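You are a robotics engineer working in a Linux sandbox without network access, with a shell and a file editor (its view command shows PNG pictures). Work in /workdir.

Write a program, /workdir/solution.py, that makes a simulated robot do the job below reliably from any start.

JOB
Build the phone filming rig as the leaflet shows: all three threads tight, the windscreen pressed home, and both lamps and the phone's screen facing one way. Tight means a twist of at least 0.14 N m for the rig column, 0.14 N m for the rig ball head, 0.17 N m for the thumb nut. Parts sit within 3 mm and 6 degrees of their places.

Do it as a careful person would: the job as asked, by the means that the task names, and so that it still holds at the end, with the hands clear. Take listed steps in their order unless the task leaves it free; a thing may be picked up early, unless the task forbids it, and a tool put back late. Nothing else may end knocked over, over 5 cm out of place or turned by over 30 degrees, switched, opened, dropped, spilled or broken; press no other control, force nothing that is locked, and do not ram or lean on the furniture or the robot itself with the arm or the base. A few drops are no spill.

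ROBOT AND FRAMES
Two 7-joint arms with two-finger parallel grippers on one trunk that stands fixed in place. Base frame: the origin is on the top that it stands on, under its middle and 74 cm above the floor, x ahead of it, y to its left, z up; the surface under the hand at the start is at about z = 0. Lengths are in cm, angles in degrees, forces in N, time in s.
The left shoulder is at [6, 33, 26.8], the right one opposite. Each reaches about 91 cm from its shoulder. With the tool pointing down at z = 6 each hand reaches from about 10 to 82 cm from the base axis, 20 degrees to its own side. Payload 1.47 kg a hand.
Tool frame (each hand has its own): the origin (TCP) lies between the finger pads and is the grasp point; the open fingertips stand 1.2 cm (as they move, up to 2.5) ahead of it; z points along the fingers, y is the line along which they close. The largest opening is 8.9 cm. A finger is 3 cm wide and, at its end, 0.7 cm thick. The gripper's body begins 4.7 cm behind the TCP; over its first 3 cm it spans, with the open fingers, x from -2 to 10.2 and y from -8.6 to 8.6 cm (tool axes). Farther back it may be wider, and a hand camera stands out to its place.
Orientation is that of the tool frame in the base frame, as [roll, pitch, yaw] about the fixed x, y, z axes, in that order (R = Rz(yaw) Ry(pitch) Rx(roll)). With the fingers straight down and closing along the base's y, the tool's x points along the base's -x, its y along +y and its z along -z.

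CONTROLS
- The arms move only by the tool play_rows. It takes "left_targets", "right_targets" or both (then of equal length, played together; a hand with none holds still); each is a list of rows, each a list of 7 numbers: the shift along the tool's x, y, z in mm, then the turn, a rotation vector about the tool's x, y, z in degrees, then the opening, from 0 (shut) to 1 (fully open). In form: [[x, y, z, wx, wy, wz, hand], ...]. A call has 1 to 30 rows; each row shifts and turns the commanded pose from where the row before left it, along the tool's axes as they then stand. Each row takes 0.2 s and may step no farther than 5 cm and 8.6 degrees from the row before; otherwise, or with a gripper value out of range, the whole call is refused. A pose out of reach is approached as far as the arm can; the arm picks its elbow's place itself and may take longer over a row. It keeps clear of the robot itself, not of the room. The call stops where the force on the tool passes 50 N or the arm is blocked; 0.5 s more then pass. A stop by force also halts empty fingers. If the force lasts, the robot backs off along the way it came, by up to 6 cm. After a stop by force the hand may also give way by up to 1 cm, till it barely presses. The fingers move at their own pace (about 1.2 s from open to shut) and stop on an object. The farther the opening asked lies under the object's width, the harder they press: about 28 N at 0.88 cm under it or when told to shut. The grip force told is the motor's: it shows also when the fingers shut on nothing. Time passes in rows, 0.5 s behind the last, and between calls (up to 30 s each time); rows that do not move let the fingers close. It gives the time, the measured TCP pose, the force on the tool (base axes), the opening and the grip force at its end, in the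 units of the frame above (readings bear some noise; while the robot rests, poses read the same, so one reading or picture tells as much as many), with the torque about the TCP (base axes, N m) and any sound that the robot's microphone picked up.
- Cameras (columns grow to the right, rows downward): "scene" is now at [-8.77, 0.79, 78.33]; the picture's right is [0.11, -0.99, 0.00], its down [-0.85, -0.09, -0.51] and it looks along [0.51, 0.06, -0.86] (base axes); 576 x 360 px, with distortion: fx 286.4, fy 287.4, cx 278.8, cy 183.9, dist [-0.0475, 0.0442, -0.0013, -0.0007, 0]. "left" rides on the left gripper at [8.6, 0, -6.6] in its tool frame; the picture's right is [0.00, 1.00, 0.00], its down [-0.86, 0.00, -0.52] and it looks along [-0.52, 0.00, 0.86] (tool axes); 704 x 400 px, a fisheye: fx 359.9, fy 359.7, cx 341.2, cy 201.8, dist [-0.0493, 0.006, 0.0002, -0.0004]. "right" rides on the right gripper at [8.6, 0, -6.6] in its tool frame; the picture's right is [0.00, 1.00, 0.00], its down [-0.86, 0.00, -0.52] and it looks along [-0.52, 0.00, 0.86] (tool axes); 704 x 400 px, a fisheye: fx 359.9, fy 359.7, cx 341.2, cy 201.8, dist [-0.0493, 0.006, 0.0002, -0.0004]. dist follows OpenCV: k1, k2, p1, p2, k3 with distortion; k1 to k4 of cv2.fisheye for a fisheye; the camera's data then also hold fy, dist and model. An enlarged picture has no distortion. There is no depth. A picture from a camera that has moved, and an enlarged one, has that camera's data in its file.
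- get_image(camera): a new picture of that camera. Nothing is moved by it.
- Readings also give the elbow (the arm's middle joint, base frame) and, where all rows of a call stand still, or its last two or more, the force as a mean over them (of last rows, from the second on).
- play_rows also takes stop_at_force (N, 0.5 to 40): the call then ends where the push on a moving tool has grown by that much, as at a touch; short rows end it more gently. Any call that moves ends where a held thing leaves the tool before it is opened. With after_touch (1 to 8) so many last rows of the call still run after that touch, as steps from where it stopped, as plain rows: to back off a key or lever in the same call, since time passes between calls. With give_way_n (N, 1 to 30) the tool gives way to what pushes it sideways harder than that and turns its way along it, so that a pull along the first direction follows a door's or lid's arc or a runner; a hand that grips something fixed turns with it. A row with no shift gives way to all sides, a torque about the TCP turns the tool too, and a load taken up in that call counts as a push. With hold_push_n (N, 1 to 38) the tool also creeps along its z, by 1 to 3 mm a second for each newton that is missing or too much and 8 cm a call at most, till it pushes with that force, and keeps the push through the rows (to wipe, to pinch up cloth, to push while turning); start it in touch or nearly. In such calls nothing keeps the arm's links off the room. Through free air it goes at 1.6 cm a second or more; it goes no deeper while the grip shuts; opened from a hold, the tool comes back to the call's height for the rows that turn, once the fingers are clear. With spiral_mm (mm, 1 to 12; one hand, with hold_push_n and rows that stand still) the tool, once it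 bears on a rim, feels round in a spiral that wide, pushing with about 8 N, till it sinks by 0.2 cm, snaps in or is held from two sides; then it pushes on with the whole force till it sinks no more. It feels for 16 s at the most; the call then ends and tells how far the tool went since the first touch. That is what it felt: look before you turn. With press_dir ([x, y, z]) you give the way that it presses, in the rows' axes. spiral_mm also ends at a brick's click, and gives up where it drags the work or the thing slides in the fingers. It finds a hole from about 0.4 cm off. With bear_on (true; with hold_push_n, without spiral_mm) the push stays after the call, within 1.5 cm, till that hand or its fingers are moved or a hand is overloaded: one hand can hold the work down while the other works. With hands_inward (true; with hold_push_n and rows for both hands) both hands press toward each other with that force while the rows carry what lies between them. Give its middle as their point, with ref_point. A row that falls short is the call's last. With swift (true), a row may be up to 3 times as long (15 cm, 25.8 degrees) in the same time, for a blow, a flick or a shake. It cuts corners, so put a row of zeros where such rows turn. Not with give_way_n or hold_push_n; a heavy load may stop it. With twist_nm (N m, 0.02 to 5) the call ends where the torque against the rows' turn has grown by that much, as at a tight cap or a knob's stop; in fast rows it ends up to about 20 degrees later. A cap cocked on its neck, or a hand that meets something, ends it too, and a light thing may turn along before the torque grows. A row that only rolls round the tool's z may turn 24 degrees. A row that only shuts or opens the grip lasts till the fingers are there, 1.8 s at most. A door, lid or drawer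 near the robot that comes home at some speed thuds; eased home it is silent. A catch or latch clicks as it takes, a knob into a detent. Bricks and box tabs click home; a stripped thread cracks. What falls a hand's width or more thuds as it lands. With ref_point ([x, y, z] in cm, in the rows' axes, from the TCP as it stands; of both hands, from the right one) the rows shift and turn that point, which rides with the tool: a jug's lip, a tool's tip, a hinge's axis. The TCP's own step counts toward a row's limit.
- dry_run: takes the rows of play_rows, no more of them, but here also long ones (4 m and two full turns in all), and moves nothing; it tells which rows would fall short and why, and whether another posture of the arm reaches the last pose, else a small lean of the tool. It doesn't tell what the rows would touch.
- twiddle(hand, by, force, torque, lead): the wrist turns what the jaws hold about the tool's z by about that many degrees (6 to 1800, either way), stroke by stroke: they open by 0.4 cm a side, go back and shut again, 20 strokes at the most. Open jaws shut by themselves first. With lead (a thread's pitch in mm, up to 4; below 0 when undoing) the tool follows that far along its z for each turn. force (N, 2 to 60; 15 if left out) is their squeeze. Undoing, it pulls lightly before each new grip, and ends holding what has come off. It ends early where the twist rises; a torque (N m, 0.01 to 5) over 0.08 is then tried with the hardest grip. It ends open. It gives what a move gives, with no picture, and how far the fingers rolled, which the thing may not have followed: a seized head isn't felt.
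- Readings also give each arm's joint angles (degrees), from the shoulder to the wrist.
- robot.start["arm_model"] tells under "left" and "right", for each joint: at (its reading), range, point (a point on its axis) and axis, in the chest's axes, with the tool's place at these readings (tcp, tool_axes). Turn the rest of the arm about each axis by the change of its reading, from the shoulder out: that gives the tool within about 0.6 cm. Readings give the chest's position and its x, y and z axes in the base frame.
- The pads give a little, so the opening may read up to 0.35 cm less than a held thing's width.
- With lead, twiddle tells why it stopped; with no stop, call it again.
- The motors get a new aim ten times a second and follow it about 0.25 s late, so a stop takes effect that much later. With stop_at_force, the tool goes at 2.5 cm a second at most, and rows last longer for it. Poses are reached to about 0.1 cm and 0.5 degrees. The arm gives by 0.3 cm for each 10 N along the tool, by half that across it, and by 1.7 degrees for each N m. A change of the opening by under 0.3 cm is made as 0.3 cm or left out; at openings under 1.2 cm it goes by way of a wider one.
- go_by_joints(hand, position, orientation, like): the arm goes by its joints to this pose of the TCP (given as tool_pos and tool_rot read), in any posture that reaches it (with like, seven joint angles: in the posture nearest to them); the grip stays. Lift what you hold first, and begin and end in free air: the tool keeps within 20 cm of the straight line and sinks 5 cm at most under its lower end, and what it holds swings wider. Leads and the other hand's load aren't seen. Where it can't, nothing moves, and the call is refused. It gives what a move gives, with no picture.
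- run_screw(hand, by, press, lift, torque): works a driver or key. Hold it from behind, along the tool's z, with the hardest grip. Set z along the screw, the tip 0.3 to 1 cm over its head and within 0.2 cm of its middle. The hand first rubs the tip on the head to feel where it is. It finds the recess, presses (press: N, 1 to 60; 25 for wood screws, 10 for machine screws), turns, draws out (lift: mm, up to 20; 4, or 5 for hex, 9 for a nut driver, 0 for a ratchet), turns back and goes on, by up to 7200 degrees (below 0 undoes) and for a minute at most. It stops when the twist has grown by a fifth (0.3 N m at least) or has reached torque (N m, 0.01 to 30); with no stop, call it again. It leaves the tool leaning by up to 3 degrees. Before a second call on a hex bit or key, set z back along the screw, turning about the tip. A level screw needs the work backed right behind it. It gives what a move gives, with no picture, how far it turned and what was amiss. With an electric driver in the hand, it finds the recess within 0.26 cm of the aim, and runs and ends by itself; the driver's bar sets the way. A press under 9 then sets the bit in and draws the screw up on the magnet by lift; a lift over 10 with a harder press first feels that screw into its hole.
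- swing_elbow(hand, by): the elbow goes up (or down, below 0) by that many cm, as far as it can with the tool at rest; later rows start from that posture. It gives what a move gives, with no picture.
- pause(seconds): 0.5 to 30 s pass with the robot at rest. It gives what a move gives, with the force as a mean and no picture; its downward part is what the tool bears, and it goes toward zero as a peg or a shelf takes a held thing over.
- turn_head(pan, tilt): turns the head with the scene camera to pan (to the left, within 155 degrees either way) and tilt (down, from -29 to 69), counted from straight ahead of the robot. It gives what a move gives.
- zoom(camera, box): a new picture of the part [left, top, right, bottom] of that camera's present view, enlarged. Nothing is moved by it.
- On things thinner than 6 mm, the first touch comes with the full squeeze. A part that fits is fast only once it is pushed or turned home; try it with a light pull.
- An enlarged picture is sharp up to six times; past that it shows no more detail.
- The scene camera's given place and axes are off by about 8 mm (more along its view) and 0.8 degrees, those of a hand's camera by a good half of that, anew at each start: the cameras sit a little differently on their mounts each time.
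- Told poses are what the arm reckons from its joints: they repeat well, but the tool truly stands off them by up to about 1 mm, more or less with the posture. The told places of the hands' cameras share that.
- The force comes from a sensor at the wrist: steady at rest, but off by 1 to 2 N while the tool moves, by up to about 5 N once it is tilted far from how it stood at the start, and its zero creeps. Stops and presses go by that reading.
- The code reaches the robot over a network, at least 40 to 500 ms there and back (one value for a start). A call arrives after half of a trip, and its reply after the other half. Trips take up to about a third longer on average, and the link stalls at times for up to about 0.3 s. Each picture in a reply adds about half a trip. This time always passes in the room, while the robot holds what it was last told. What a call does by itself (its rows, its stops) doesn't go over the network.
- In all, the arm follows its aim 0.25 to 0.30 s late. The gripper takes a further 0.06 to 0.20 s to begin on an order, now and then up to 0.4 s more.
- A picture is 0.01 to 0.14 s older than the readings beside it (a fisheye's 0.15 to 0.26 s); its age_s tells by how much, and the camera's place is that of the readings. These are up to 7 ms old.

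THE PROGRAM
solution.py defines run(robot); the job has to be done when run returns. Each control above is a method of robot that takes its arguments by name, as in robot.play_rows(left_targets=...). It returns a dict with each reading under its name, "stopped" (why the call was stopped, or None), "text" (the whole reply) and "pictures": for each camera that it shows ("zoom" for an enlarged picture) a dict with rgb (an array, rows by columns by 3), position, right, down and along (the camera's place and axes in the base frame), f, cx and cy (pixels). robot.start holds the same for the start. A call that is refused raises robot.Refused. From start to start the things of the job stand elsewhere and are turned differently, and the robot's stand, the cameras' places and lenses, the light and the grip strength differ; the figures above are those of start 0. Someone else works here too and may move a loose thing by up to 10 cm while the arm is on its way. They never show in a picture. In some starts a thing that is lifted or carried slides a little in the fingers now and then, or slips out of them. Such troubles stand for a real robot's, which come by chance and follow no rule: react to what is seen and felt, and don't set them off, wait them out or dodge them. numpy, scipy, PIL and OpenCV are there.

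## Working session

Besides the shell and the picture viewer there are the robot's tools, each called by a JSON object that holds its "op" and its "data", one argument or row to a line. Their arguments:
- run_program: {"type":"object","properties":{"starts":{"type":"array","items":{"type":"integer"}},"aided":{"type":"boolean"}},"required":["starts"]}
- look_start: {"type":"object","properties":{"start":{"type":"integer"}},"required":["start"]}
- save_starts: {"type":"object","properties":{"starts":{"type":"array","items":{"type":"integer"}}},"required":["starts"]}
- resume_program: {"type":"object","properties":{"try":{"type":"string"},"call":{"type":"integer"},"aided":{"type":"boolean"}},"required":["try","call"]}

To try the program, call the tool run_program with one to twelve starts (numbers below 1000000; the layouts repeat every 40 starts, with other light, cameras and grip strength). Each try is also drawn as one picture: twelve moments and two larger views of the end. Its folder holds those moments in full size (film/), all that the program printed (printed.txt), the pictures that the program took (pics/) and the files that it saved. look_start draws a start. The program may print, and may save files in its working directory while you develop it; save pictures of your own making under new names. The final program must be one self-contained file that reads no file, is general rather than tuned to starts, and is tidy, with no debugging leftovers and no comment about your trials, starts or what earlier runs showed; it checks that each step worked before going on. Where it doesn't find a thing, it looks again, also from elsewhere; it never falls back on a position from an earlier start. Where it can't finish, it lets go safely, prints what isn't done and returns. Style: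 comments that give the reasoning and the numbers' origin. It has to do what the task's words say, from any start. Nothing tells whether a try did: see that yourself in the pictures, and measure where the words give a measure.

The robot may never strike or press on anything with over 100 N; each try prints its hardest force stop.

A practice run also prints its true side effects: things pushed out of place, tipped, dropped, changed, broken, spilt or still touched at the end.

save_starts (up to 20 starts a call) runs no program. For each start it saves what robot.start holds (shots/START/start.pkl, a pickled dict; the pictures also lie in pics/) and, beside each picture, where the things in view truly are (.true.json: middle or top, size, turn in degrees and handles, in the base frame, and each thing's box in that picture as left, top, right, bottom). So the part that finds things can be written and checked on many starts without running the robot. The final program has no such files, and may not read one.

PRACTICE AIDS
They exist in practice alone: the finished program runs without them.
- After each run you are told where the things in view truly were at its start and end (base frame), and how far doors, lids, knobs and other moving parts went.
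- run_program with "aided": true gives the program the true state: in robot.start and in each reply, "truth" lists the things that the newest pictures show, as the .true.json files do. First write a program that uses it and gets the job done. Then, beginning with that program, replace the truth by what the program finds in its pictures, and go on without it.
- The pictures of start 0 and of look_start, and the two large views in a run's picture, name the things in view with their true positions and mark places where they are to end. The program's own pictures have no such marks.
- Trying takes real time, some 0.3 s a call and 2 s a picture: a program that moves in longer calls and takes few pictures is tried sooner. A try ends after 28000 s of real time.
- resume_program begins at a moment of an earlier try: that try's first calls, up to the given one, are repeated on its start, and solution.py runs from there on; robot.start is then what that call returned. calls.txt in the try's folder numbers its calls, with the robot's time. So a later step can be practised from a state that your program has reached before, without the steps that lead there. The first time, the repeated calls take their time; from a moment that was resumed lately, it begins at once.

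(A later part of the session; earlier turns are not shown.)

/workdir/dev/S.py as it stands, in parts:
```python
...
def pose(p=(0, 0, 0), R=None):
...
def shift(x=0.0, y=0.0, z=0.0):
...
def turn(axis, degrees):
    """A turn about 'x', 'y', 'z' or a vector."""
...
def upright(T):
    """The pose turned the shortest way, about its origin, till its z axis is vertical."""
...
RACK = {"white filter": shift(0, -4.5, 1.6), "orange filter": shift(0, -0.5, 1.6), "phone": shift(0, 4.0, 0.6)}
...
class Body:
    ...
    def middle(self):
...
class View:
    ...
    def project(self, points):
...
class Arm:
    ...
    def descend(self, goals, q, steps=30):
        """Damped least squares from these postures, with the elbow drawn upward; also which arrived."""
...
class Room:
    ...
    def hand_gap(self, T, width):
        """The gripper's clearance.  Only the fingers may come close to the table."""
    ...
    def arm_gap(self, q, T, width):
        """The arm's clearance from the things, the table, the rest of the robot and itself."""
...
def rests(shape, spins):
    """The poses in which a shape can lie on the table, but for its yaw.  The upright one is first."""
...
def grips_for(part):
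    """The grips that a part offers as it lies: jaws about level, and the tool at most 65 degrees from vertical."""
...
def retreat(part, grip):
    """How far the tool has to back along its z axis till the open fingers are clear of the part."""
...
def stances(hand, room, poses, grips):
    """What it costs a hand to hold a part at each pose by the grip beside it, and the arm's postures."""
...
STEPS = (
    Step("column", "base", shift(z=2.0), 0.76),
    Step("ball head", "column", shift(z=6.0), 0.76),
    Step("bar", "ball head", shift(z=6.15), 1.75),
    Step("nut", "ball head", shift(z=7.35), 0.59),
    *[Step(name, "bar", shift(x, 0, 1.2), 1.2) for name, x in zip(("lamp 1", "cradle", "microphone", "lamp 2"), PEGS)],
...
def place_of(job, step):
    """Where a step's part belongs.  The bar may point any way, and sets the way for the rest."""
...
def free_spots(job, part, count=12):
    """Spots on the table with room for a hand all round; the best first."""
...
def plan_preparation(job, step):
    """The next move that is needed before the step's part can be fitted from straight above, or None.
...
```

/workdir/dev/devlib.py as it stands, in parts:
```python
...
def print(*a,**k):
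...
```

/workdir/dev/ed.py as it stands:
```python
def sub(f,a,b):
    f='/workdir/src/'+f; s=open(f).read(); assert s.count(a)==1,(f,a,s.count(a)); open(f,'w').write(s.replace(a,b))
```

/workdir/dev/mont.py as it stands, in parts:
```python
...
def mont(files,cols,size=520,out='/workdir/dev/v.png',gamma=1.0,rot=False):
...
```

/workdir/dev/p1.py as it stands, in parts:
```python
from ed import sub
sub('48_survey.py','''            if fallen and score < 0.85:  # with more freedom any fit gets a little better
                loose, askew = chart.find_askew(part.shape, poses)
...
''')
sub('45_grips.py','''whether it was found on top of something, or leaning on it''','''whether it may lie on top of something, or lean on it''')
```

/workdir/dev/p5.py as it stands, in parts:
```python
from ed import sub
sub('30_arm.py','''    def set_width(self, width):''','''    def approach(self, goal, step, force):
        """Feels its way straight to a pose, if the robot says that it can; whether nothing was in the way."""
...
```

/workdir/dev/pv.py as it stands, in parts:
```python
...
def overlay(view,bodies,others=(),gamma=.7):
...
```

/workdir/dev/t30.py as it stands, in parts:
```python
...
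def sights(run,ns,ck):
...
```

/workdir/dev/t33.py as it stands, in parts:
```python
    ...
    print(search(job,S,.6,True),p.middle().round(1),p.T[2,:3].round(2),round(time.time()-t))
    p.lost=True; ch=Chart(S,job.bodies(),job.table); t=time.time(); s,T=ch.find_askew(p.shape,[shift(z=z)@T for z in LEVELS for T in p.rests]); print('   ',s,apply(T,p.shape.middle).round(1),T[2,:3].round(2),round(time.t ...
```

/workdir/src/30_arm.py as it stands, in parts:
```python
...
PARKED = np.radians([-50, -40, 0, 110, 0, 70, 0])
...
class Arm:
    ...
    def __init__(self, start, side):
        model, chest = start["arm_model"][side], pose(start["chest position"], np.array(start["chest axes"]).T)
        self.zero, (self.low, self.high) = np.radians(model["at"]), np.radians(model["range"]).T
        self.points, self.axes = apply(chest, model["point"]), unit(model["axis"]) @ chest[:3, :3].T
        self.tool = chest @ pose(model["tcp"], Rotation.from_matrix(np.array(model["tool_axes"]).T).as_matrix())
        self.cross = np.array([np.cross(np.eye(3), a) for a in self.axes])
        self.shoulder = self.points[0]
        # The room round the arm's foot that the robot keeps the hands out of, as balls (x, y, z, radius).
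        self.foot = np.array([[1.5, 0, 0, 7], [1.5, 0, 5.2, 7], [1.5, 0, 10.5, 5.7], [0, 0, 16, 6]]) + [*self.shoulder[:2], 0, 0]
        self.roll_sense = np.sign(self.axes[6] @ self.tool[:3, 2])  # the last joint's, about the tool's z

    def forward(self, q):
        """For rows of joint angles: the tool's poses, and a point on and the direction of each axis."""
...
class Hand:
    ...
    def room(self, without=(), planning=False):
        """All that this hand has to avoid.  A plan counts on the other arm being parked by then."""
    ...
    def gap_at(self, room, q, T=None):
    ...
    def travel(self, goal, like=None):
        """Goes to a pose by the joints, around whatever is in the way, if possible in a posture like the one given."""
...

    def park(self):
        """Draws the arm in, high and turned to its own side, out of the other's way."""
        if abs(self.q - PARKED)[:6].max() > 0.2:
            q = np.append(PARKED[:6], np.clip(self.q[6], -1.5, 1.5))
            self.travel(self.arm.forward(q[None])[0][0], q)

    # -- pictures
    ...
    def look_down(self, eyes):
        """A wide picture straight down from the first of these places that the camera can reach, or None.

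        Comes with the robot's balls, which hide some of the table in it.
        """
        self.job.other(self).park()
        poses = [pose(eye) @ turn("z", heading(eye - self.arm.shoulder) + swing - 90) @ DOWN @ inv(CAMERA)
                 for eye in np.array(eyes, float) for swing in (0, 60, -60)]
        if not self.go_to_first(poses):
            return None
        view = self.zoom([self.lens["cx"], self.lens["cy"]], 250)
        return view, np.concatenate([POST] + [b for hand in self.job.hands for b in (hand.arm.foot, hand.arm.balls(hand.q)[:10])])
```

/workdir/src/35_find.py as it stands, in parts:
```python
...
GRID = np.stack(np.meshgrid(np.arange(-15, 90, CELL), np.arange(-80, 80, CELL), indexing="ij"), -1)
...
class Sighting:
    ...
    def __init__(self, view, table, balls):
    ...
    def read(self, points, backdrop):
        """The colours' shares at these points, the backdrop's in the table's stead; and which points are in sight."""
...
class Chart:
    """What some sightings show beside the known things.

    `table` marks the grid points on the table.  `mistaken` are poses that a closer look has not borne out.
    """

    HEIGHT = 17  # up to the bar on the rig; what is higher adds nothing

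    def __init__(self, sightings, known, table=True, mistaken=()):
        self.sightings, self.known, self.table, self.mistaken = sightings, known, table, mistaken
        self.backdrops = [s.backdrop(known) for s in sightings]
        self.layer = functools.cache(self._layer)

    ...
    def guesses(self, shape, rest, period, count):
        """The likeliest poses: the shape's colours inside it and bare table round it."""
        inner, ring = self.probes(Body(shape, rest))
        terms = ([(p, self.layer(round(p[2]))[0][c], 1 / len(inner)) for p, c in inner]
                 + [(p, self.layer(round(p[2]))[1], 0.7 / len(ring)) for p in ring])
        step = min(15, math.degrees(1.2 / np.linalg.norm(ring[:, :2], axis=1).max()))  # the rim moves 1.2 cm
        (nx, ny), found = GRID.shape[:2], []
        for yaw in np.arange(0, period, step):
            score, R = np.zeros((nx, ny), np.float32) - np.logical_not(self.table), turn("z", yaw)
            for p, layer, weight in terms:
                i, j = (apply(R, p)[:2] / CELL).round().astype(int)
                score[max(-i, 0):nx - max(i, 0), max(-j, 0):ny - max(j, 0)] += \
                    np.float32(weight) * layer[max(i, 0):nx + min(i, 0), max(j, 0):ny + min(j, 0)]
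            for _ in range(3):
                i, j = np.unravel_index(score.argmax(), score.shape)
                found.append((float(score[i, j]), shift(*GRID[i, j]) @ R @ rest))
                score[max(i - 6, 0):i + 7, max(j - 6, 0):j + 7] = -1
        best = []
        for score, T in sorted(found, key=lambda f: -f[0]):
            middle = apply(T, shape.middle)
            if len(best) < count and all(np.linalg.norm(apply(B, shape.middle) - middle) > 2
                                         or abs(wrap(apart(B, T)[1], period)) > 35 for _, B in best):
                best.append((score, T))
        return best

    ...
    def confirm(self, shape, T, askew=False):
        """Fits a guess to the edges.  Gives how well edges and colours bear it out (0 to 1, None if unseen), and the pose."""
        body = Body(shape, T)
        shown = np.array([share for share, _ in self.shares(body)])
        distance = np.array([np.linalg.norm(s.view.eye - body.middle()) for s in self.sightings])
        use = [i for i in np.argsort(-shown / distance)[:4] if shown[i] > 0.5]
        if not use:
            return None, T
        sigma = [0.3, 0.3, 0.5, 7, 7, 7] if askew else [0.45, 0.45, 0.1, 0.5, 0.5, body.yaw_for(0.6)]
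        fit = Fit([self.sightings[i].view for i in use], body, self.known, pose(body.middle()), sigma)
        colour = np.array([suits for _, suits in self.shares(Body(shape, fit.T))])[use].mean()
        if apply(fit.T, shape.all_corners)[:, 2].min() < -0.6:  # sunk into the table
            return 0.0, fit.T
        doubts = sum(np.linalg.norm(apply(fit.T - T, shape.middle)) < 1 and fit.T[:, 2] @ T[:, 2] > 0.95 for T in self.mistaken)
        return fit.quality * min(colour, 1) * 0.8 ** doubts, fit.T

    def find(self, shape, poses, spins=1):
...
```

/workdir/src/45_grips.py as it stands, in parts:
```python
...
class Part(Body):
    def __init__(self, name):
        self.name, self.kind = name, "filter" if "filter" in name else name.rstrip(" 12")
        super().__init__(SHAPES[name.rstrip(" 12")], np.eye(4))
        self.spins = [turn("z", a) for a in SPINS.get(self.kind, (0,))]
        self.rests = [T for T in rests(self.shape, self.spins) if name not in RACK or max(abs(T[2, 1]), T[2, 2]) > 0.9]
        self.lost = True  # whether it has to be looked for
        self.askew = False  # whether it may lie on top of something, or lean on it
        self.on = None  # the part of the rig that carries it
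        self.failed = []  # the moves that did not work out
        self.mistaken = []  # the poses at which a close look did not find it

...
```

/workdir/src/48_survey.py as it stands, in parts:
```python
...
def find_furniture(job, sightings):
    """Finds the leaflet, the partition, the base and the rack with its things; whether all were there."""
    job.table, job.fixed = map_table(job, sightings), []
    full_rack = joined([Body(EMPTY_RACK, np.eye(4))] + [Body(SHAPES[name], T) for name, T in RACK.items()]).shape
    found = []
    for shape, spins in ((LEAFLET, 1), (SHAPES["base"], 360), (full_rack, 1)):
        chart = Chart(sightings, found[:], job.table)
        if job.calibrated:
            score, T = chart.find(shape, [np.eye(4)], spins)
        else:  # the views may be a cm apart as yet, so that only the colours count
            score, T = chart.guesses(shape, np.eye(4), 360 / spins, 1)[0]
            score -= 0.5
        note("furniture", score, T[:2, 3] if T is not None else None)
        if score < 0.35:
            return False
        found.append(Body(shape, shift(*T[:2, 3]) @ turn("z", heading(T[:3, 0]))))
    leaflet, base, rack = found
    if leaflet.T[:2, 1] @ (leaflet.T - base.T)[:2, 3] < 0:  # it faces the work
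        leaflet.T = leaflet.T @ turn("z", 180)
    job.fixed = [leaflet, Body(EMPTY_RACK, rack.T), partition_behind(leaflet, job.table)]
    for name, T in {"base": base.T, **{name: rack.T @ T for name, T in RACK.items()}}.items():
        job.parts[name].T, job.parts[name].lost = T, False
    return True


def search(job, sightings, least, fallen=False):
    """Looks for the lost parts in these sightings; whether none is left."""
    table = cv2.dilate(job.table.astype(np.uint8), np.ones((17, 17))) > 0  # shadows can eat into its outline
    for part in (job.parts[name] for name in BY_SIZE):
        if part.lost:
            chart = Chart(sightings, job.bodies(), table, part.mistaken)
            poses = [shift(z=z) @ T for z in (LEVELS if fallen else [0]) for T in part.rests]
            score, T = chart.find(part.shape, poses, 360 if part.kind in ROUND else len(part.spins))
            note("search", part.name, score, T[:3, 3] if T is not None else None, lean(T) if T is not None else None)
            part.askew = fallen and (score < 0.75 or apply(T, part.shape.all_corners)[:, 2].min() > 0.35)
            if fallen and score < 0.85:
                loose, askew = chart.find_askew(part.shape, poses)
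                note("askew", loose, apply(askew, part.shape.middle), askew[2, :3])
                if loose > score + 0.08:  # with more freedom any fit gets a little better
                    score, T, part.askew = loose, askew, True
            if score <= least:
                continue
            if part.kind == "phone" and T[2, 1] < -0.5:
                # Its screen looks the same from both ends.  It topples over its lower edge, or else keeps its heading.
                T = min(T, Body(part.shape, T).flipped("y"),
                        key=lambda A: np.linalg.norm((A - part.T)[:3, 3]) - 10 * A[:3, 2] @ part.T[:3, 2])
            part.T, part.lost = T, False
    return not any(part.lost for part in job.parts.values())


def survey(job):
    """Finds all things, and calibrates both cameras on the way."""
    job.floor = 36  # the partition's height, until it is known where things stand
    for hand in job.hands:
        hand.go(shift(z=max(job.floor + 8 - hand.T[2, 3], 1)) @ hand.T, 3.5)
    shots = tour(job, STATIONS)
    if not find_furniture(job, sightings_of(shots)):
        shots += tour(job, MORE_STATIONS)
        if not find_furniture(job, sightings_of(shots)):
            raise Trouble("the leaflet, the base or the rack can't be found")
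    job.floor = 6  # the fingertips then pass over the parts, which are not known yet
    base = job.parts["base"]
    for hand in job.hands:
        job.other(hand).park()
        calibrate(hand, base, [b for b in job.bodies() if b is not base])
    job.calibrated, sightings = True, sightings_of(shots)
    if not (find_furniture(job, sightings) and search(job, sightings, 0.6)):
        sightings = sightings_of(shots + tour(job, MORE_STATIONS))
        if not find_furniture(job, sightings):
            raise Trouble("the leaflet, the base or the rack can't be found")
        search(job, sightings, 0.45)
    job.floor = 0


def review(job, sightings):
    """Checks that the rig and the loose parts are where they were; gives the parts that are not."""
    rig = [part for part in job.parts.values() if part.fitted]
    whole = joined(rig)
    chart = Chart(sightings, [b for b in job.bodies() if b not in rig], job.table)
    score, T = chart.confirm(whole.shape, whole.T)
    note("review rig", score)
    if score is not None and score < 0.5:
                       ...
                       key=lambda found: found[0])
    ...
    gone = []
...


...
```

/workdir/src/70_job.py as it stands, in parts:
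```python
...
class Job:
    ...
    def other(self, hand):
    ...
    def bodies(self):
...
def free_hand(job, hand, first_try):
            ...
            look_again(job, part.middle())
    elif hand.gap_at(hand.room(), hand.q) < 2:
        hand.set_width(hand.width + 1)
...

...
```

View /workdir/dev/v.png

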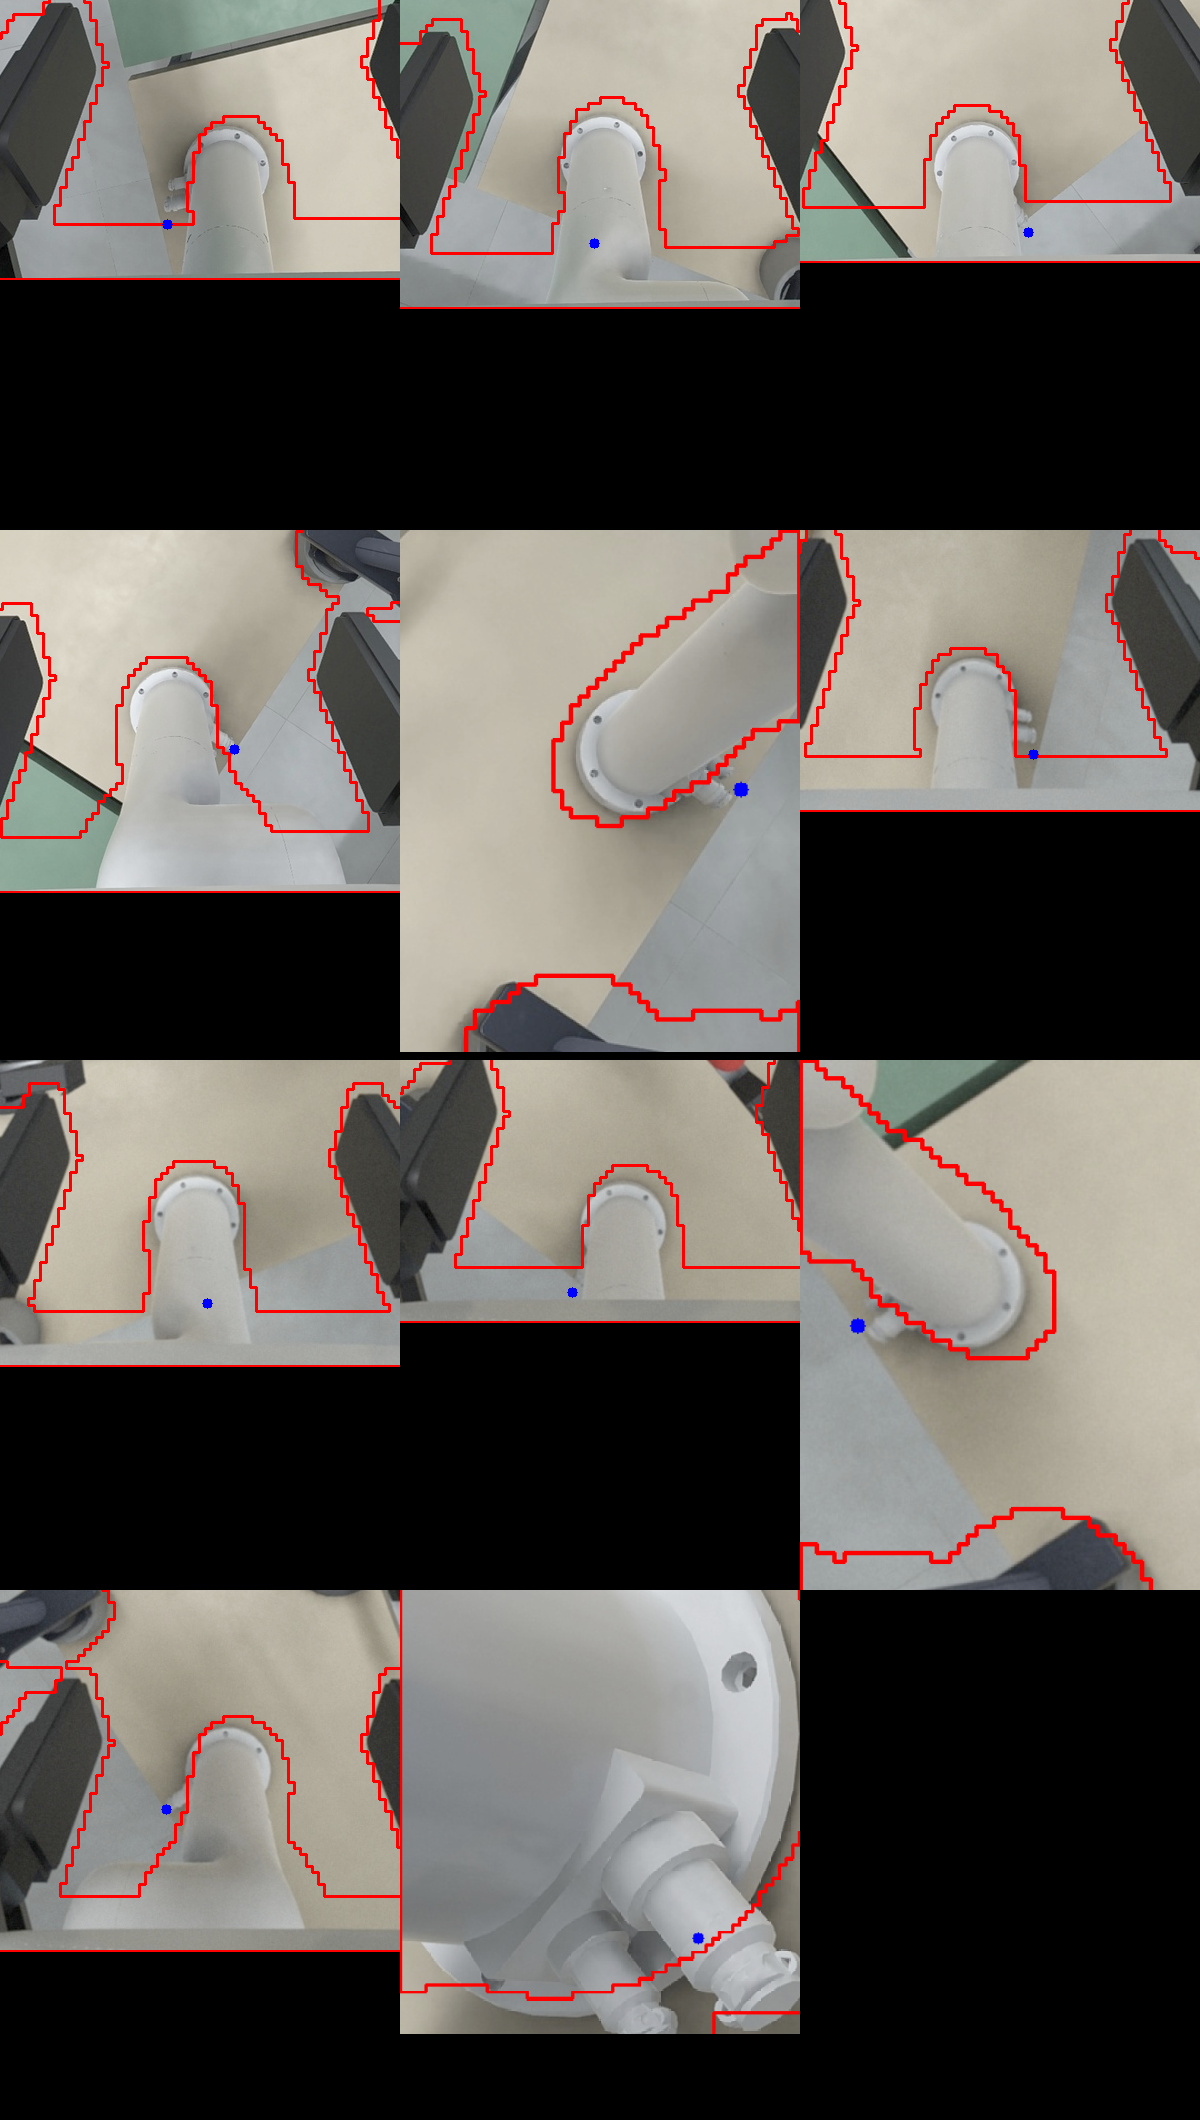

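```bash
cd /workdir && cat src/20_fit.py
```

```text
# ---------------------------------------------------------------- measuring a pose in a picture

class Body:
    """A shape at a pose."""

    def __init__(self, shape, T):
        self.shape, self.T = shape, T

    def middle(self):
        return apply(self.T, self.shape.middle)

    def cloud(self):
        return apply(self.T, self.shape.cloud())

    def yaw_for(self, cm):
        """The turn about the vertical that moves the body's rim by so many cm."""
        return math.degrees(cm / np.linalg.norm((self.cloud() - self.middle())[:, :2], axis=1).max())

    def reversed(self):
        """Its pose when turned end for end on the table."""
        return pose(self.middle()) @ turn("z", 180) @ pose(-self.middle()) @ self.T

    def flipped(self, axis):
        """Its pose after half a turn about one of its own axes."""
        return self.T @ pose(self.shape.middle) @ turn(axis, 180) @ pose(-self.shape.middle)


def joined(bodies):
    """Several bodies as one, at the first one's pose."""
    T = bodies[0].T
    return Body(Shape(*[(colour, apply(inv(T) @ b.T, c)) for b in bodies
                        for colour, c in zip(b.shape.colours, b.shape.corners)]), T)


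def move_along(bodies, change):
    for body in bodies:
        body.T = change @ body.T


class View:
    """An enlarged picture, which has no distortion.  `mount` corrects the camera's told pose."""

    def __init__(self, picture, mount, gripper=None):
        axes = np.column_stack([picture[k] for k in ("right", "down", "along")])
        self.told = pose(picture["position"], Rotation.from_matrix(axes).as_matrix())
        self.T = self.told @ mount
        self.f, self.centre = picture["f"], np.array([picture["cx"], picture["cy"]])
        self.rgb = picture["rgb"].astype(np.float32)
        self.smooth = cv2.GaussianBlur(self.rgb, (0, 0), 0.8)
        self.size = np.array(self.rgb.shape[1::-1])
        self.gripper = gripper

    @property
    def eye(self):
        return self.T[:3, 3]

    def project(self, points):
        c = (points - self.eye) @ self.T[:3, :3]
        return c[..., :2] / np.maximum(c[..., 2:], 1e-3) * self.f + self.centre

    def rays(self, uv):
        c = (uv - self.centre) / self.f
        return unit(np.concatenate([c, np.ones(c.shape[:-1] + (1,))], -1)) @ self.T[:3, :3].T

    def at_height(self, uv, z):
        rays = self.rays(np.asarray(uv, float))
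        return self.eye + rays * (z - self.eye[2]) / np.minimum(rays[..., 2:], -1e-3)

    def inside(self, uv, margin=0):
        return ((uv >= margin) & (uv < self.size - 1 - margin)).all(-1)

    def scale(self, point):
        """Pixels to the cm at a point."""
        return self.f / max((point - self.eye) @ self.T[:3, 2], 1.0)

    def cast(self, uv, bodies):
        """For each pixel: the distance to the nearest body, its index (-1 for none) and its piece."""
        rays = self.rays(uv)
        depth, which, piece = np.full(len(uv), np.inf), np.full(len(uv), -1), np.full(len(uv), -1)
        for i, body in enumerate(bodies):
            to = body.middle() - self.eye
            if not (to @ to - np.maximum(rays @ to, 0) ** 2 < body.shape.radius ** 2).any():
                continue
            d, k = body.shape.cast(apply(inv(body.T), self.eye), rays @ body.T[:3, :3])
            nearer = d < depth - 1e-4
            depth[nearer], which[nearer], piece[nearer] = d[nearer], i, k[nearer]
        return depth, which, piece


class Edges:
    """A body's visible edges in a view, and how strongly the picture shows an edge across each."""

    STEP = 0.5  # pixels between two samples across an edge

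    def __init__(self, view, body, others, reach):
        self.view, shape = view, body.shape
        scale = view.scale(body.middle())
        gap = max(5.0 / scale, 0.08)
        points, along, owner, rim = shape.contour(apply(inv(body.T), view.eye), gap, True)
        world = apply(body.T, points)
        uv = view.project(world)
        keep = view.inside(uv, 4)
        points, along, owner, rim, world, uv = (a[keep] for a in (points, along, owner, rim, world, uv))
        tangent = unit(view.project(apply(body.T, points + 0.01 * along)) - uv)
        normal = tangent[:, ::-1] * [1, -1]

        # A ray on either side of an edge tells whether it is hidden, and what it stands out against.
        scene = [body] + list(others) + ([view.gripper] if view.gripper else [])
        depth, which, piece = (a.reshape(2, -1) for a in
                               view.cast(np.concatenate([uv - normal, uv + normal]), scene))
        own = (which == 0) & (piece == owner)
        outer, n = np.where(own[1] & ~own[0], 0, 1), np.arange(len(uv))
        normal = normal * (2 * outer - 1)[:, None]
        behind = depth[outer, n] - np.linalg.norm(world - view.eye, axis=1)
        colour = np.array([shape.colours[k] for k in owner], dtype=object)
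        against = np.array([scene[i].shape.colours[k] if i >= 0 else "table"
                            for i, k in zip(which[outer, n], piece[outer, n])], dtype=object)
        alike = colour == against
        keep = (np.where(rim, own[0] != own[1], own.all(0)) & (behind > -0.15) & (against != "gripper")
                & ~(rim & alike & (behind < 0.3)) & (colour != "screen"))
        self.points, self.uv, self.normal = points[keep], uv[keep], normal[keep]
        self.colour, self.owner = colour[keep], owner[keep]
        # Edges between faces of one colour show only by their shading, if at all.
        self.sure = ~alike[keep]
        self.weight = np.where(self.sure, 1.0, 0.3)

        half = int(max(reach * scale, 3) / self.STEP) + 4
        self.offsets = np.arange(-half, half + 1) * self.STEP
        self.tolerance = max(1.2, shape.accuracy * scale)  # pixels
        self.strength = np.zeros((len(self.uv), len(self.offsets)), np.float32)
        if len(self.uv):
            self._read(tangent[keep], against[keep])

    def _read(self, tangent, against):
        across = self.uv[:, None] + self.offsets[:, None] * self.normal[:, None]
        profile = sum(cv2.remap(self.view.smooth, (across + s * tangent[:, None]).astype(np.float32), None,
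                                cv2.INTER_LINEAR, borderMode=cv2.BORDER_REPLICATE) for s in (-2, 0, 2)) / 3
        step = np.zeros_like(profile)
        step[:, 2:-2] = profile[:, 4:] - profile[:, :-4]
        self.slope = np.linalg.norm(step, axis=2)
        level = profile.mean(2)
        contrast = self.slope / (level + 25)  # relative, so that it holds in any light
        # Black plastic is darker than whatever else there is.
        dark = (self.colour == "black").astype(float) - (against == "black")
        contrast *= np.where(dark[:, None] * step.sum(2) < 0, 0.25, 1.0)
        peak = np.zeros(contrast.shape, bool)
        peak[:, 1:-1] = (self.slope[:, 1:-1] >= self.slope[:, :-2]) & (self.slope[:, 1:-1] > self.slope[:, 2:])
        # Grain and soft shadows stay under a contrast of 0.05; from 0.25 on an edge is plain.
        self.strength = (peak * np.clip((contrast - 0.05) / 0.2, 0, 1) ** 0.5).astype(np.float32)

    def misfit(self, T):
        """How far the edges move across themselves when the body takes this pose."""
        return ((self.view.project(apply(T, self.points)) - self.uv) * self.normal).sum(1)

    def nearest(self, at, width):
        """Place and strength of the picture's edge that best explains each offset."""
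        gain = self.strength * np.exp(-0.5 * ((self.offsets - at[:, None]) / width) ** 2)
        k = gain.argmax(1).clip(1, len(self.offsets) - 2)
        n = np.arange(len(k))
        if not len(k):
            return at, at
        a, b, c = (self.slope[n, k + d] for d in (-1, 0, 1))
        top = np.clip(0.5 * (a - c) / np.minimum(a - 2 * b + c, -1e-6), -1, 1)
        return self.offsets[k] + top * self.STEP, self.strength[n, k]


def jacobian(function, n):
    return np.stack([(function(1e-4 * e) - function(-1e-4 * e)) / 2e-4 for e in np.eye(n)], 1)


class Fit:
    """The pose of a body that puts its edges on those in some views.

    It may leave its present pose by about `sigma`: three shifts (cm) and three turns (degrees) in
    the axes of `frame`.  `quality` is the share of the outline that the pictures then confirm, and
    `newest` that share for the last picture alone.
    """

    def __init__(self, views, body, others, frame, sigma):
        self.start, self.frame = body.T, frame
        self.sigma = np.concatenate([sigma[:3], np.radians(sigma[3:])])
        moved, x = Body(body.shape, body.T), np.zeros(6)
        size = np.linalg.norm(body.middle() - frame[:3, 3]) + body.shape.radius
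        reach = min(2.2 * math.hypot(self.sigma[:3].max(), self.sigma[3:].max() * size), 2.0)
        for stage, r in enumerate((reach, max(reach / 4, 0.12), 0.08)):
            self.edges = [Edges(v, moved, others, r) for v in views]
            self.count = sum(e.sure.sum() for e in self.edges)
            if self.count < 12:
                self.T, self.quality, self.newest, self.spread = body.T, 0.0, 0.0, self.sigma
                return
            base = x
            J = np.concatenate([jacobian(lambda d: e.misfit(self._pose(base + d)), 6) for e in self.edges])
            if stage < 2:
                x = base + self._search(J, base, 1.0 if stage == 0 else 0.3)
            x = self._polish(J, base, x)
            moved.T = self._pose(x)
        self.T, self.moved = moved.T, x * self.sigma

    def _pose(self, x):
        return self.frame @ twist_pose(x * self.sigma) @ inv(self.frame) @ self.start

    def _split(self, values):
        return zip(self.edges, np.split(values, np.cumsum([len(e.uv) for e in self.edges])[:-1], axis=-1))

    def _search(self, J, base, spread):
        """Cross-entropy search, first on blurred edges, so that a wrong edge nearby is no trap."""
        rng = np.random.default_rng(0)
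        mean, cov = np.zeros(6), np.eye(6) * spread ** 2
        for _ in range(6):
            tries = rng.multivariate_normal(mean, cov, 500)
            tries[0], tries[1] = mean, 0
            score = -0.003 * ((base + tries) ** 2).sum(1) * self.count
            for e, at in self._split(tries @ J.T):
                if not len(e.uv):
                    continue
                width = max(0.3 * at.std(0).mean(), e.tolerance) / e.STEP
                blurred = e.strength.copy()
                for d in range(1, min(int(2 * width) + 1, blurred.shape[1])):
                    fade = math.exp(-0.5 * (d / width) ** 2)
                    np.maximum(blurred[:, d:], fade * e.strength[:, :-d], out=blurred[:, d:])
                    np.maximum(blurred[:, :-d], fade * e.strength[:, d:], out=blurred[:, :-d])
                blurred[:, [0, -1]] = 0
                k = ((at - e.offsets[0]) / e.STEP).round().astype(int).clip(0, blurred.shape[1] - 1)
                score += blurred[np.arange(len(e.uv)), k] @ e.weight
            best = tries[np.argsort(-score)[:30]]
            mean, cov = best.mean(0), 1.3 * np.cov(best.T) + 1e-8 * np.eye(6)
        return best[0]

    def _polish(self, J, base, x):
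        """Gauss-Newton steps toward the nearest edges."""
        for width in (3, 2, 1.5, 1, 1):
            miss, weight, good = [], [], []
            for e, at in self._split(J @ (x - base)):
                place, strength = e.nearest(at, width * e.tolerance)
                r = (place - at) / e.tolerance
                miss.append(place - at)
                # Neighbouring samples share their errors: each counts as if 1.5 tolerances off.
                weight.append(e.weight * strength / (1 + (r / width) ** 2) ** 2 / (1.5 * e.tolerance) ** 2)
                good.append((np.minimum(2 * strength, 1) * (abs(r) < 1.5))[e.sure])
            miss, weight = np.concatenate(miss), np.concatenate(weight)
            H = J.T @ (J * weight[:, None]) + np.eye(6)
            x = x + np.linalg.solve(H, J.T @ (weight * miss) - x)
        self.quality = float(np.concatenate(good).mean())
        self.newest = float(good[-1].mean()) if len(good[-1]) >= 12 else self.quality
        self.spread = np.sqrt(np.diag(np.linalg.inv(H))) * self.sigma
        return x
```

```bash
cd /workdir/dev && grep -n "Chart(" ../src/*.py && python3 - <<'EOF'
from ed import sub
sub('35_find.py','''    `table` marks the grid points on the table.  `mistaken` are poses that a closer look has not borne out.
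''','''    `unlikely` marks down the grid points as places for a new thing, by 1 for those off the table.
    `mistaken` are poses that a closer look has not borne out.
''')
sub('35_find.py','''    def __init__(self, sightings, known, table=True, mistaken=()):
        self.sightings, self.known, self.table, self.mistaken = sightings, known, table, mistaken
''','''    def __init__(self, sightings, known, unlikely=0, mistaken=()):
        self.sightings, self.known, self.unlikely, self.mistaken = sightings, known, np.float32(unlikely), mistaken
''')
sub('35_find.py','''np.zeros((nx, ny), np.float32) - np.logical_not(self.table), turn("z", yaw)''','''np.zeros((nx, ny), np.float32) - self.unlikely, turn("z", yaw)''')
sub('35_find.py','''                score[max(i - 6, 0):i + 7, max(j - 6, 0):j + 7] = -1
''','''                score[max(i - 6, 0):i + 7, max(j - 6, 0):j + 7] = -9
''')
sub('35_find.py','''        return fit.quality * min(colour, 1) * 0.8 ** doubts, fit.T
''','''        # The smallest part shows some 15 edge points in each view.  Far fewer than that can match by chance.
        return fit.quality * min(colour, 1) * min(fit.count / 30, 1) * 0.8 ** doubts, fit.T
''')
sub('48_survey.py','''Chart(sightings, found[:], job.table)''','''Chart(sightings, found[:], ~job.table)''')
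sub('48_survey.py','''if b not in rig], job.table)''','''if b not in rig], ~job.table)''')
sub('48_survey.py','''    table = cv2.dilate(job.table.astype(np.uint8), np.ones((17, 17))) > 0  # shadows can eat into its outline
''','''    off_table = cv2.dilate(job.table.astype(np.uint8), np.ones((17, 17))) == 0  # shadows can eat into its outline
''')
sub('48_survey.py','''            chart = Chart(sightings, job.bodies(), table, part.mistaken)
''','''            far = 0.008 * np.linalg.norm(GRID - part.middle()[:2], axis=2) if fallen else 0  # it seldom rolls far
            chart = Chart(sightings, job.bodies(), off_table + far, part.mistaken)
''')
sub('30_arm.py','''        # The room round the arm's foot that the robot keeps the hands out of, as balls (x, y, z, radius).
        self.foot = np.array([[1.5, 0, 0, 7], [1.5, 0, 5.2, 7], [1.5, 0, 10.5, 5.7], [0, 0, 16, 6]]) + [*self.shoulder[:2], 0, 0]
''','''        # The room round the arm's foot that the robot keeps the hands out of, and its plugs, as balls (x, y, z, radius).
        self.foot = (np.array([[1.5, 0, 0, 7], [1.5, 0, 5.2, 7], [1.5, 0, 10.5, 5.7], [0, 0, 16, 6], [-6.5, 0, 4.5, 5]])
                     + [*self.shoulder[:2], 0, 0])
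''')
sub('30_arm.py','''    def park(self):
        """Draws the arm in, high and turned to its own side, out of the other's way."""
        if abs(self.q - PARKED)[:6].max() > 0.2:
            q = np.append(PARKED[:6], np.clip(self.q[6], -1.5, 1.5))
            self.travel(self.arm.forward(q[None])[0][0], q)
''','''    @property
    def parked(self):
        return abs(self.q - PARKED)[:6].max() < 0.2

    def park(self):
        """Draws the arm in, high and turned to its own side, out of the other's way."""
        if not self.parked:
            q = np.append(PARKED[:6], np.clip(self.q[6], -1.5, 1.5))
            self.travel(self.arm.forward(q[None])[0][0], q)

    def claim_room(self):
        """Has the other arm parked.  If this one is in its way, it makes way first."""
        try:
            self.job.other(self).park()
        except NoWay:
            self.park()
            self.job.other(self).park()
''')
sub('30_arm.py','''        self.job.other(self).park()
        poses = [pose(eye)''','''        self.claim_room()
        poses = [pose(eye)''')
sub('48_survey.py','job.other(hand).park()','hand.claim_room()')
s=open('/workdir/src/60_handle.py').read().replace('job.other(hand).park()','hand.claim_room()'); open('/workdir/src/60_handle.py','w').write(s)
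sub('70_job.py','elif hand.gap_at(hand.room(), hand.q) < 2:','elif not hand.parked and hand.gap_at(hand.room(), hand.q) < 2:')
EOF
sed -i 's/job.bodies(),job.table)/job.bodies(),~job.table)/' t30.py t33.py
cat > t35.py <<'EOF'
from t30 import *
job,S=sights('028_start257',(994,997,1000),'/workdir/runs/028_start257/ck_whitefilter.pkl')
p=job.parts['white filter']; p.T=shift(37,-44,10)@turn('z',-90); t=time.time()
print(search(job,S,.6,True),p.middle().round(1),p.T[2,:3].round(2),round(time.time()-t))
ims=[]
for s in S:
    uv=s.view.project(p.middle()).astype(int); im=overlay(s.view,[p],job.bodies())
    ims.append(im[max(uv[1]-130,0):uv[1]+130,max(uv[0]-130,0):uv[0]+130])
mont(ims,3,450)
EOF
export OMP_NUM_THREADS=1 OPENBLAS_NUM_THREADS=1; python3 t35.py
```

```text
../src/48_survey.py:39:    bare = cv2.morphologyEx((Chart(sightings, []).layer(0)[1] > 0.8).astype(np.uint8), cv2.MORPH_OPEN, np.ones((3, 3)))
../src/48_survey.py:62:        chart = Chart(sightings, found[:], job.table)
../src/48_survey.py:86:            chart = Chart(sightings, job.bodies(), table, part.mistaken)
../src/48_survey.py:134:    chart = Chart(sightings, [b for b in job.bodies() if b not in rig], job.table)
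../src/48_survey.py:149:            score, T = Chart(sightings, [b for b in job.bodies() if b is not part]).confirm(part.shape, part.T)
../src/60_handle.py:38:    chart = Chart([Sighting(view, hand.table_colour, POST) for view in views], [b for b in job.bodies() if b is not part])
[973 0] search white filter 0.35 [ 35.49 -46.59 2.59] 0.14
[973 0] askew 0.93 [ 36.19 -46.33 6. ] [-0.28 0.24 0.93]
True [ 36.2 -46.3   6. ] [-0.28  0.24  0.93] 6
```

```bash
cd /workdir/dev && cat > t36.py <<'EOF'
from t30 import *
job,S=sights('028_start255',(1015,1018,1021),'/workdir/runs/028_start255/ck_phone.pkl')
p=job.parts['phone']; print(p.T.round(2)); step=STEPS[10]
gs=grips_for(p); print(len(gs))
for h in job.hands:
    room=h.room(without=[p],planning=True)
    c,q=stances(h,room,[p.T]*len(gs),gs)
    goal=upright(place_of(job,step)); c2,q2=stances(h,room,[goal]*len(gs),gs)
    for g,a,b in zip(gs,c,c2): print(h.side,(p.T@g.T)[:3,2].round(2),(goal@g.T)[:3,2].round(2),round(room.hand_gap(p.T@g.T,g.open),1),round(a,1),round(b,1))
mont([overlay(s.view,[p],job.bodies()) for s in S],3,500)
EOF
python3 t36.py
```

```text
[[ -0.01   1.     0.02  45.08]
 [  0.    -0.02   1.   -46.69]
 [  1.     0.01  -0.     3.68]
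 [  0.     0.     0.     1.  ]]
12
left [ 0.01 -0.   -1.  ] [0.11 0.99 0.  ] 1.4 inf inf
left [ 0.   -0.42 -0.91] [ 0.1   0.9  -0.42] 0.5 1.5 inf
left [-0.   -0.57 -0.82] [ 0.09  0.82 -0.57] -0.2 inf inf
left [-0.01 -0.71 -0.71] [ 0.08  0.71 -0.7 ] -0.2 inf inf
left [-0.01 -0.82 -0.57] [ 0.06  0.57 -0.82] -1.0 inf inf
left [-0.02 -0.91 -0.42] [ 0.05  0.42 -0.9 ] -3.1 inf inf
left [ 0.01 -0.   -1.  ] [0.11 0.99 0.  ] 1.4 inf inf
left [ 0.   -0.42 -0.91] [ 0.1   0.9  -0.42] 0.5 1.5 inf
left [-0.   -0.57 -0.82] [ 0.09  0.82 -0.57] -0.2 inf inf
left [-0.01 -0.71 -0.71] [ 0.08  0.71 -0.7 ] -0.2 inf inf
left [-0.01 -0.82 -0.57] [ 0.06  0.57 -0.82] -0.2 inf inf
left [-0.02 -0.91 -0.42] [ 0.05  0.42 -0.9 ] -0.2 inf inf
right [ 0.01 -0.   -1.  ] [0.11 0.99 0.  ] 1.4 0.6 inf
right [ 0.   -0.42 -0.91] [ 0.1   0.9  -0.42] 0.5 1.5 0.3
right [-0.   -0.57 -0.82] [ 0.09  0.82 -0.57] -0.2 inf 0.3
right [-0.01 -0.71 -0.71] [ 0.08  0.71 -0.7 ] -0.2 inf 0.2
right [-0.01 -0.82 -0.57] [ 0.06  0.57 -0.82] -1.0 inf 0.2
right [-0.02 -0.91 -0.42] [ 0.05  0.42 -0.9 ] -3.1 inf 0.1
right [ 0.01 -0.   -1.  ] [0.11 0.99 0.  ] 1.4 0.6 inf
right [ 0.   -0.42 -0.91] [ 0.1   0.9  -0.42] 0.5 1.5 inf
right [-0.   -0.57 -0.82] [ 0.09  0.82 -0.57] -0.2 inf 0.7
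right [-0.01 -0.71 -0.71] [ 0.08  0.71 -0.7 ] -0.2 inf 0.2
right [-0.01 -0.82 -0.57] [ 0.06  0.57 -0.82] -0.2 inf 0.2
right [-0.02 -0.91 -0.42] [ 0.05  0.42 -0.9 ] -0.2 inf 0.2
```

View /workdir/dev/v.png

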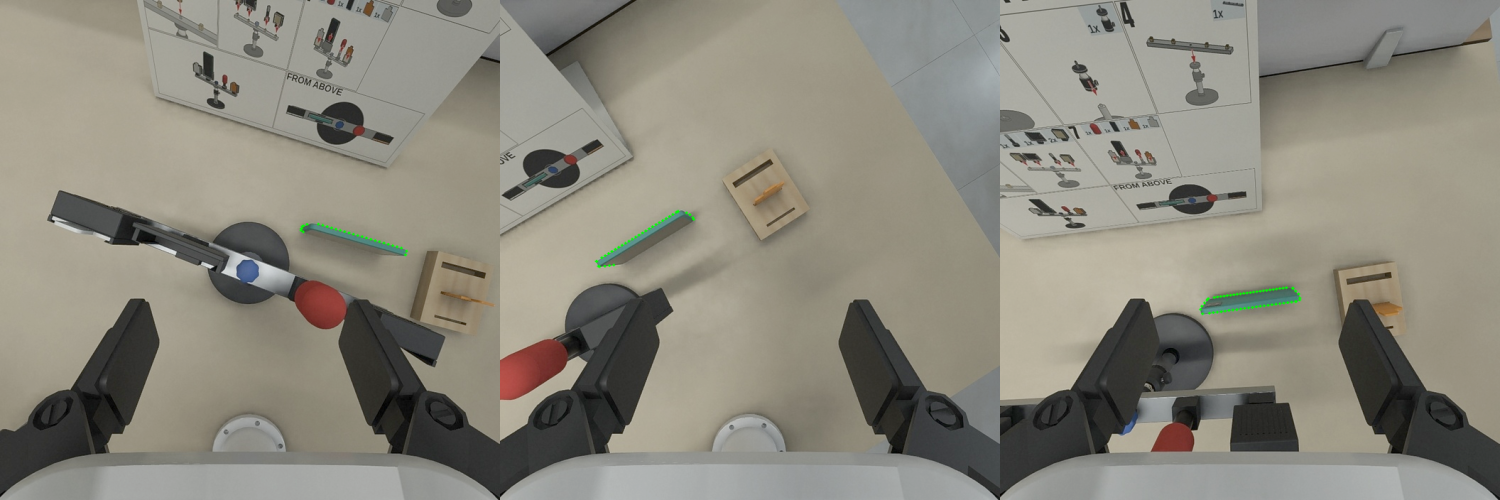

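```bash
cd /workdir/dev && python3 - <<'EOF'
from ed import sub
sub('45_grips.py','''        self.rests = [T for T in rests(self.shape, self.spins) if name not in RACK or max(abs(T[2, 1]), T[2, 2]) > 0.9]
''','''        self.rests = [T for T in rests(self.shape, self.spins) if name not in RACK or T[2, 2] > -0.1]
''')
EOF
cat > t36.py <<'EOF'
from t30 import *
job,S=sights('028_start255',(1015,1018,1021),'/workdir/runs/028_start255/ck_phone.pkl')
p=job.parts['phone']; step=STEPS[10]
for n in ('phone','white filter'): print([T[2].round(2) for T in job.parts[n].rests])
t=time.time(); m=plan_preparation(job,step); print(m and (m.cost,m.goal.round(1),m.hand.side),time.time()-t)
EOF
export OMP_NUM_THREADS=1 OPENBLAS_NUM_THREADS=1; python3 t36.py; (timeout 550 python3 t33.py > /tmp/a.txt 2>&1 &); SEED=10 timeout 300 python3 t31.py 0,15,17 phone; cat /tmp/a.txt
```

```text
[array([0.  , 0.  , 1.  , 0.01]), array([ 0.  , -1.  ,  0.  ,  0.43]), array([0.  , 1.  , 0.  , 0.44]), array([-1.  ,  0.  ,  0.  ,  3.61]), array([1.  , 0.  , 0.  , 3.61])]
[array([0., 0., 1., 0.]), array([ 0.  , -1.  ,  0.  ,  0.15]), array([-1.  ,  0.  ,  0.  ,  2.55])]
None 9.416180610656738
0 phone up [ 0. -1.  0.] [ 46. -38.] OK 2s  pho:R5.2
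0 phone up [0. 1. 0.] [ 57. -32.] OK 2s  pho:R5.7
0 phone up [-1.  0.  0.] [ 50. -25.] OK 2s  pho:L2.5
0 phone up [1. 0. 0.] [ 53. -22.] OK 58s  pho:L2.6
0 phone up [ 0. -1.  0.] [ 23. -24.] OK 1s  pho:R6.7
0 phone up [0. 1. 0.] [ 48. -33.] OK 8s  >pho:R8.5 pho:L5.0
15 phone up [ 0. -1.  0.] [ 55. -67.] OK 1s  pho:R6.9
15 phone up [0. 1. 0.] [ 59. -57.] OK 6s  >pho:R8.7 pho:R5.0
15 phone up [-1.  0.  0.] [ 49. -59.] OK 3s  >pho:R3.9 pho:R1.9
15 phone up [1. 0. 0.] [ 38. -69.] OK 1s  pho:R2.0
15 phone up [ 0. -1.  0.] [ 59. -37.] OK 7s  >pho:R12.0 pho:R7.7
15 phone up [0. 1. 0.] [ 52. -48.] OK 1s  pho:R5.3
17 phone up [ 0. -1.  0.] [ 53. -39.] OK 10s  >pho:R9.7 pho:L5.3
17 phone up [0. 1. 0.] [ 56. -45.] OK 5s  >pho:R8.5 pho:R5.0
17 phone up [-1.  0.  0.] [ 53. -35.] OK 2s  pho:R2.9
17 phone up [1. 0. 0.] [ 48. -55.] OK 4s  >pho:R3.3 pho:R2.5
17 phone up [ 0. -1.  0.] [ 36. -58.] OK 1s  pho:R5.1
17 phone up [0. 1. 0.] [ 70. -48.] OK 3s  >pho:R0.8 {drag 30.00} pho:R5.4
[265 0] search lamp 1 0.58 [40.48 -5.68 1.9 ] 91.11
[265 0] askew 0.67 [42.05 -2.86 2.19] [-0.2 -0.97 0.12]
True [42.1 -2.9  2.2] [-0.2  -0.97  0.12] 15
    0.6818826478716657 [42.  -2.9  2.2] [-0.21 -0.97  0.12] 8
[329 0] search bar 0.83 [29.82 38.55 -0.07] 0.08
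[329 0] askew 0.86 [29.84 38.54 1.28] [-0. -0.13 0.99]
True [29.8 38.6  1.1] [-0. -0.  1.] 10
    0.8642197144696534 [29.8 38.5  1.3] [-0.   -0.15  0.99] 9
[807 0] search phone 0.86 [ 45.25 -27.75 2.63] 0.03
True [ 45.3 -27.8  10. ] [-0.  0.  1.] 2
    0.8647989622348614 [ 45.2 -27.8  10.1] [-0. -0.  1.] 7
[872 0] search orange filter 0.99 [ 42.72 -26.64 2.82] 90.07
True [ 45.9 -26.9   2.8] [ 0. -1. -0.] 1
    0.9871794581413269 [ 45.9 -26.9   2.9] [-0.01 -1.    0.05] 5
```

```bash
cd /workdir/dev && cat > t36.py <<'EOF'
from t30 import *
job,S=sights('028_start255',(1015,1018,1021),'/workdir/runs/028_start255/ck_phone.pkl')
p=job.parts['phone']; step=STEPS[10]
h=job.hands[1]; room=h.room(without=[p],planning=True)
gs=grips_for(p); c,q=stances(h,room,[p.T]*len(gs),gs)
for g,cc,qq in zip(gs,c,q):
    if np.isfinite(cc):
        tool=p.T@g.T; poses=np.array([tool,tool@shift(z=-retreat(p,g)-1),shift(z=3)@tool]); post,arr=h.arm.descend(poses,np.tile(qq,(3,1)),12)
        print(cc,retreat(p,g),arr,[round(room.arm_gap(a,b,g.open),1) for a,b in zip(post,poses)],[round(room.hand_gap(b,g.open),1) for b in poses])
for s in free_spots(job,p): print(s[:2,3])
EOF
export OMP_NUM_THREADS=1 OPENBLAS_NUM_THREADS=1; python3 t36.py
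```

```text
0.5827226080844851 5.8390376314231744 [ True  True  True] [np.float64(-1.2), np.float64(5.0), np.float64(1.6)] [np.float64(1.4), np.float64(1.2), np.float64(1.3)]
1.4741004517319845 5.992582875869399 [ True  True  True] [np.float64(-0.5), np.float64(4.5), np.float64(2.0)] [np.float64(0.5), np.float64(0.8), np.float64(1.0)]
0.5833670354501734 5.8390376314231744 [ True  True  True] [np.float64(-1.2), np.float64(5.0), np.float64(1.6)] [np.float64(1.4), np.float64(1.2), np.float64(1.3)]
1.5498156844237276 5.992582875869399 [ True  True  True] [np.float64(-0.5), np.float64(4.5), np.float64(2.0)] [np.float64(0.5), np.float64(0.8), np.float64(1.0)]
[ 49.  -40.5]
[ 20.  -16.5]
[25.5 -9. ]
[ 23.5 -57.5]
[ 51.  -12.5]
[49.5  1. ]
[27.5  0. ]
[ 52. -32.]
[41.   4.5]
[ 24.  -66.5]
[32.5  7.5]
[ 53.  -22.5]
```

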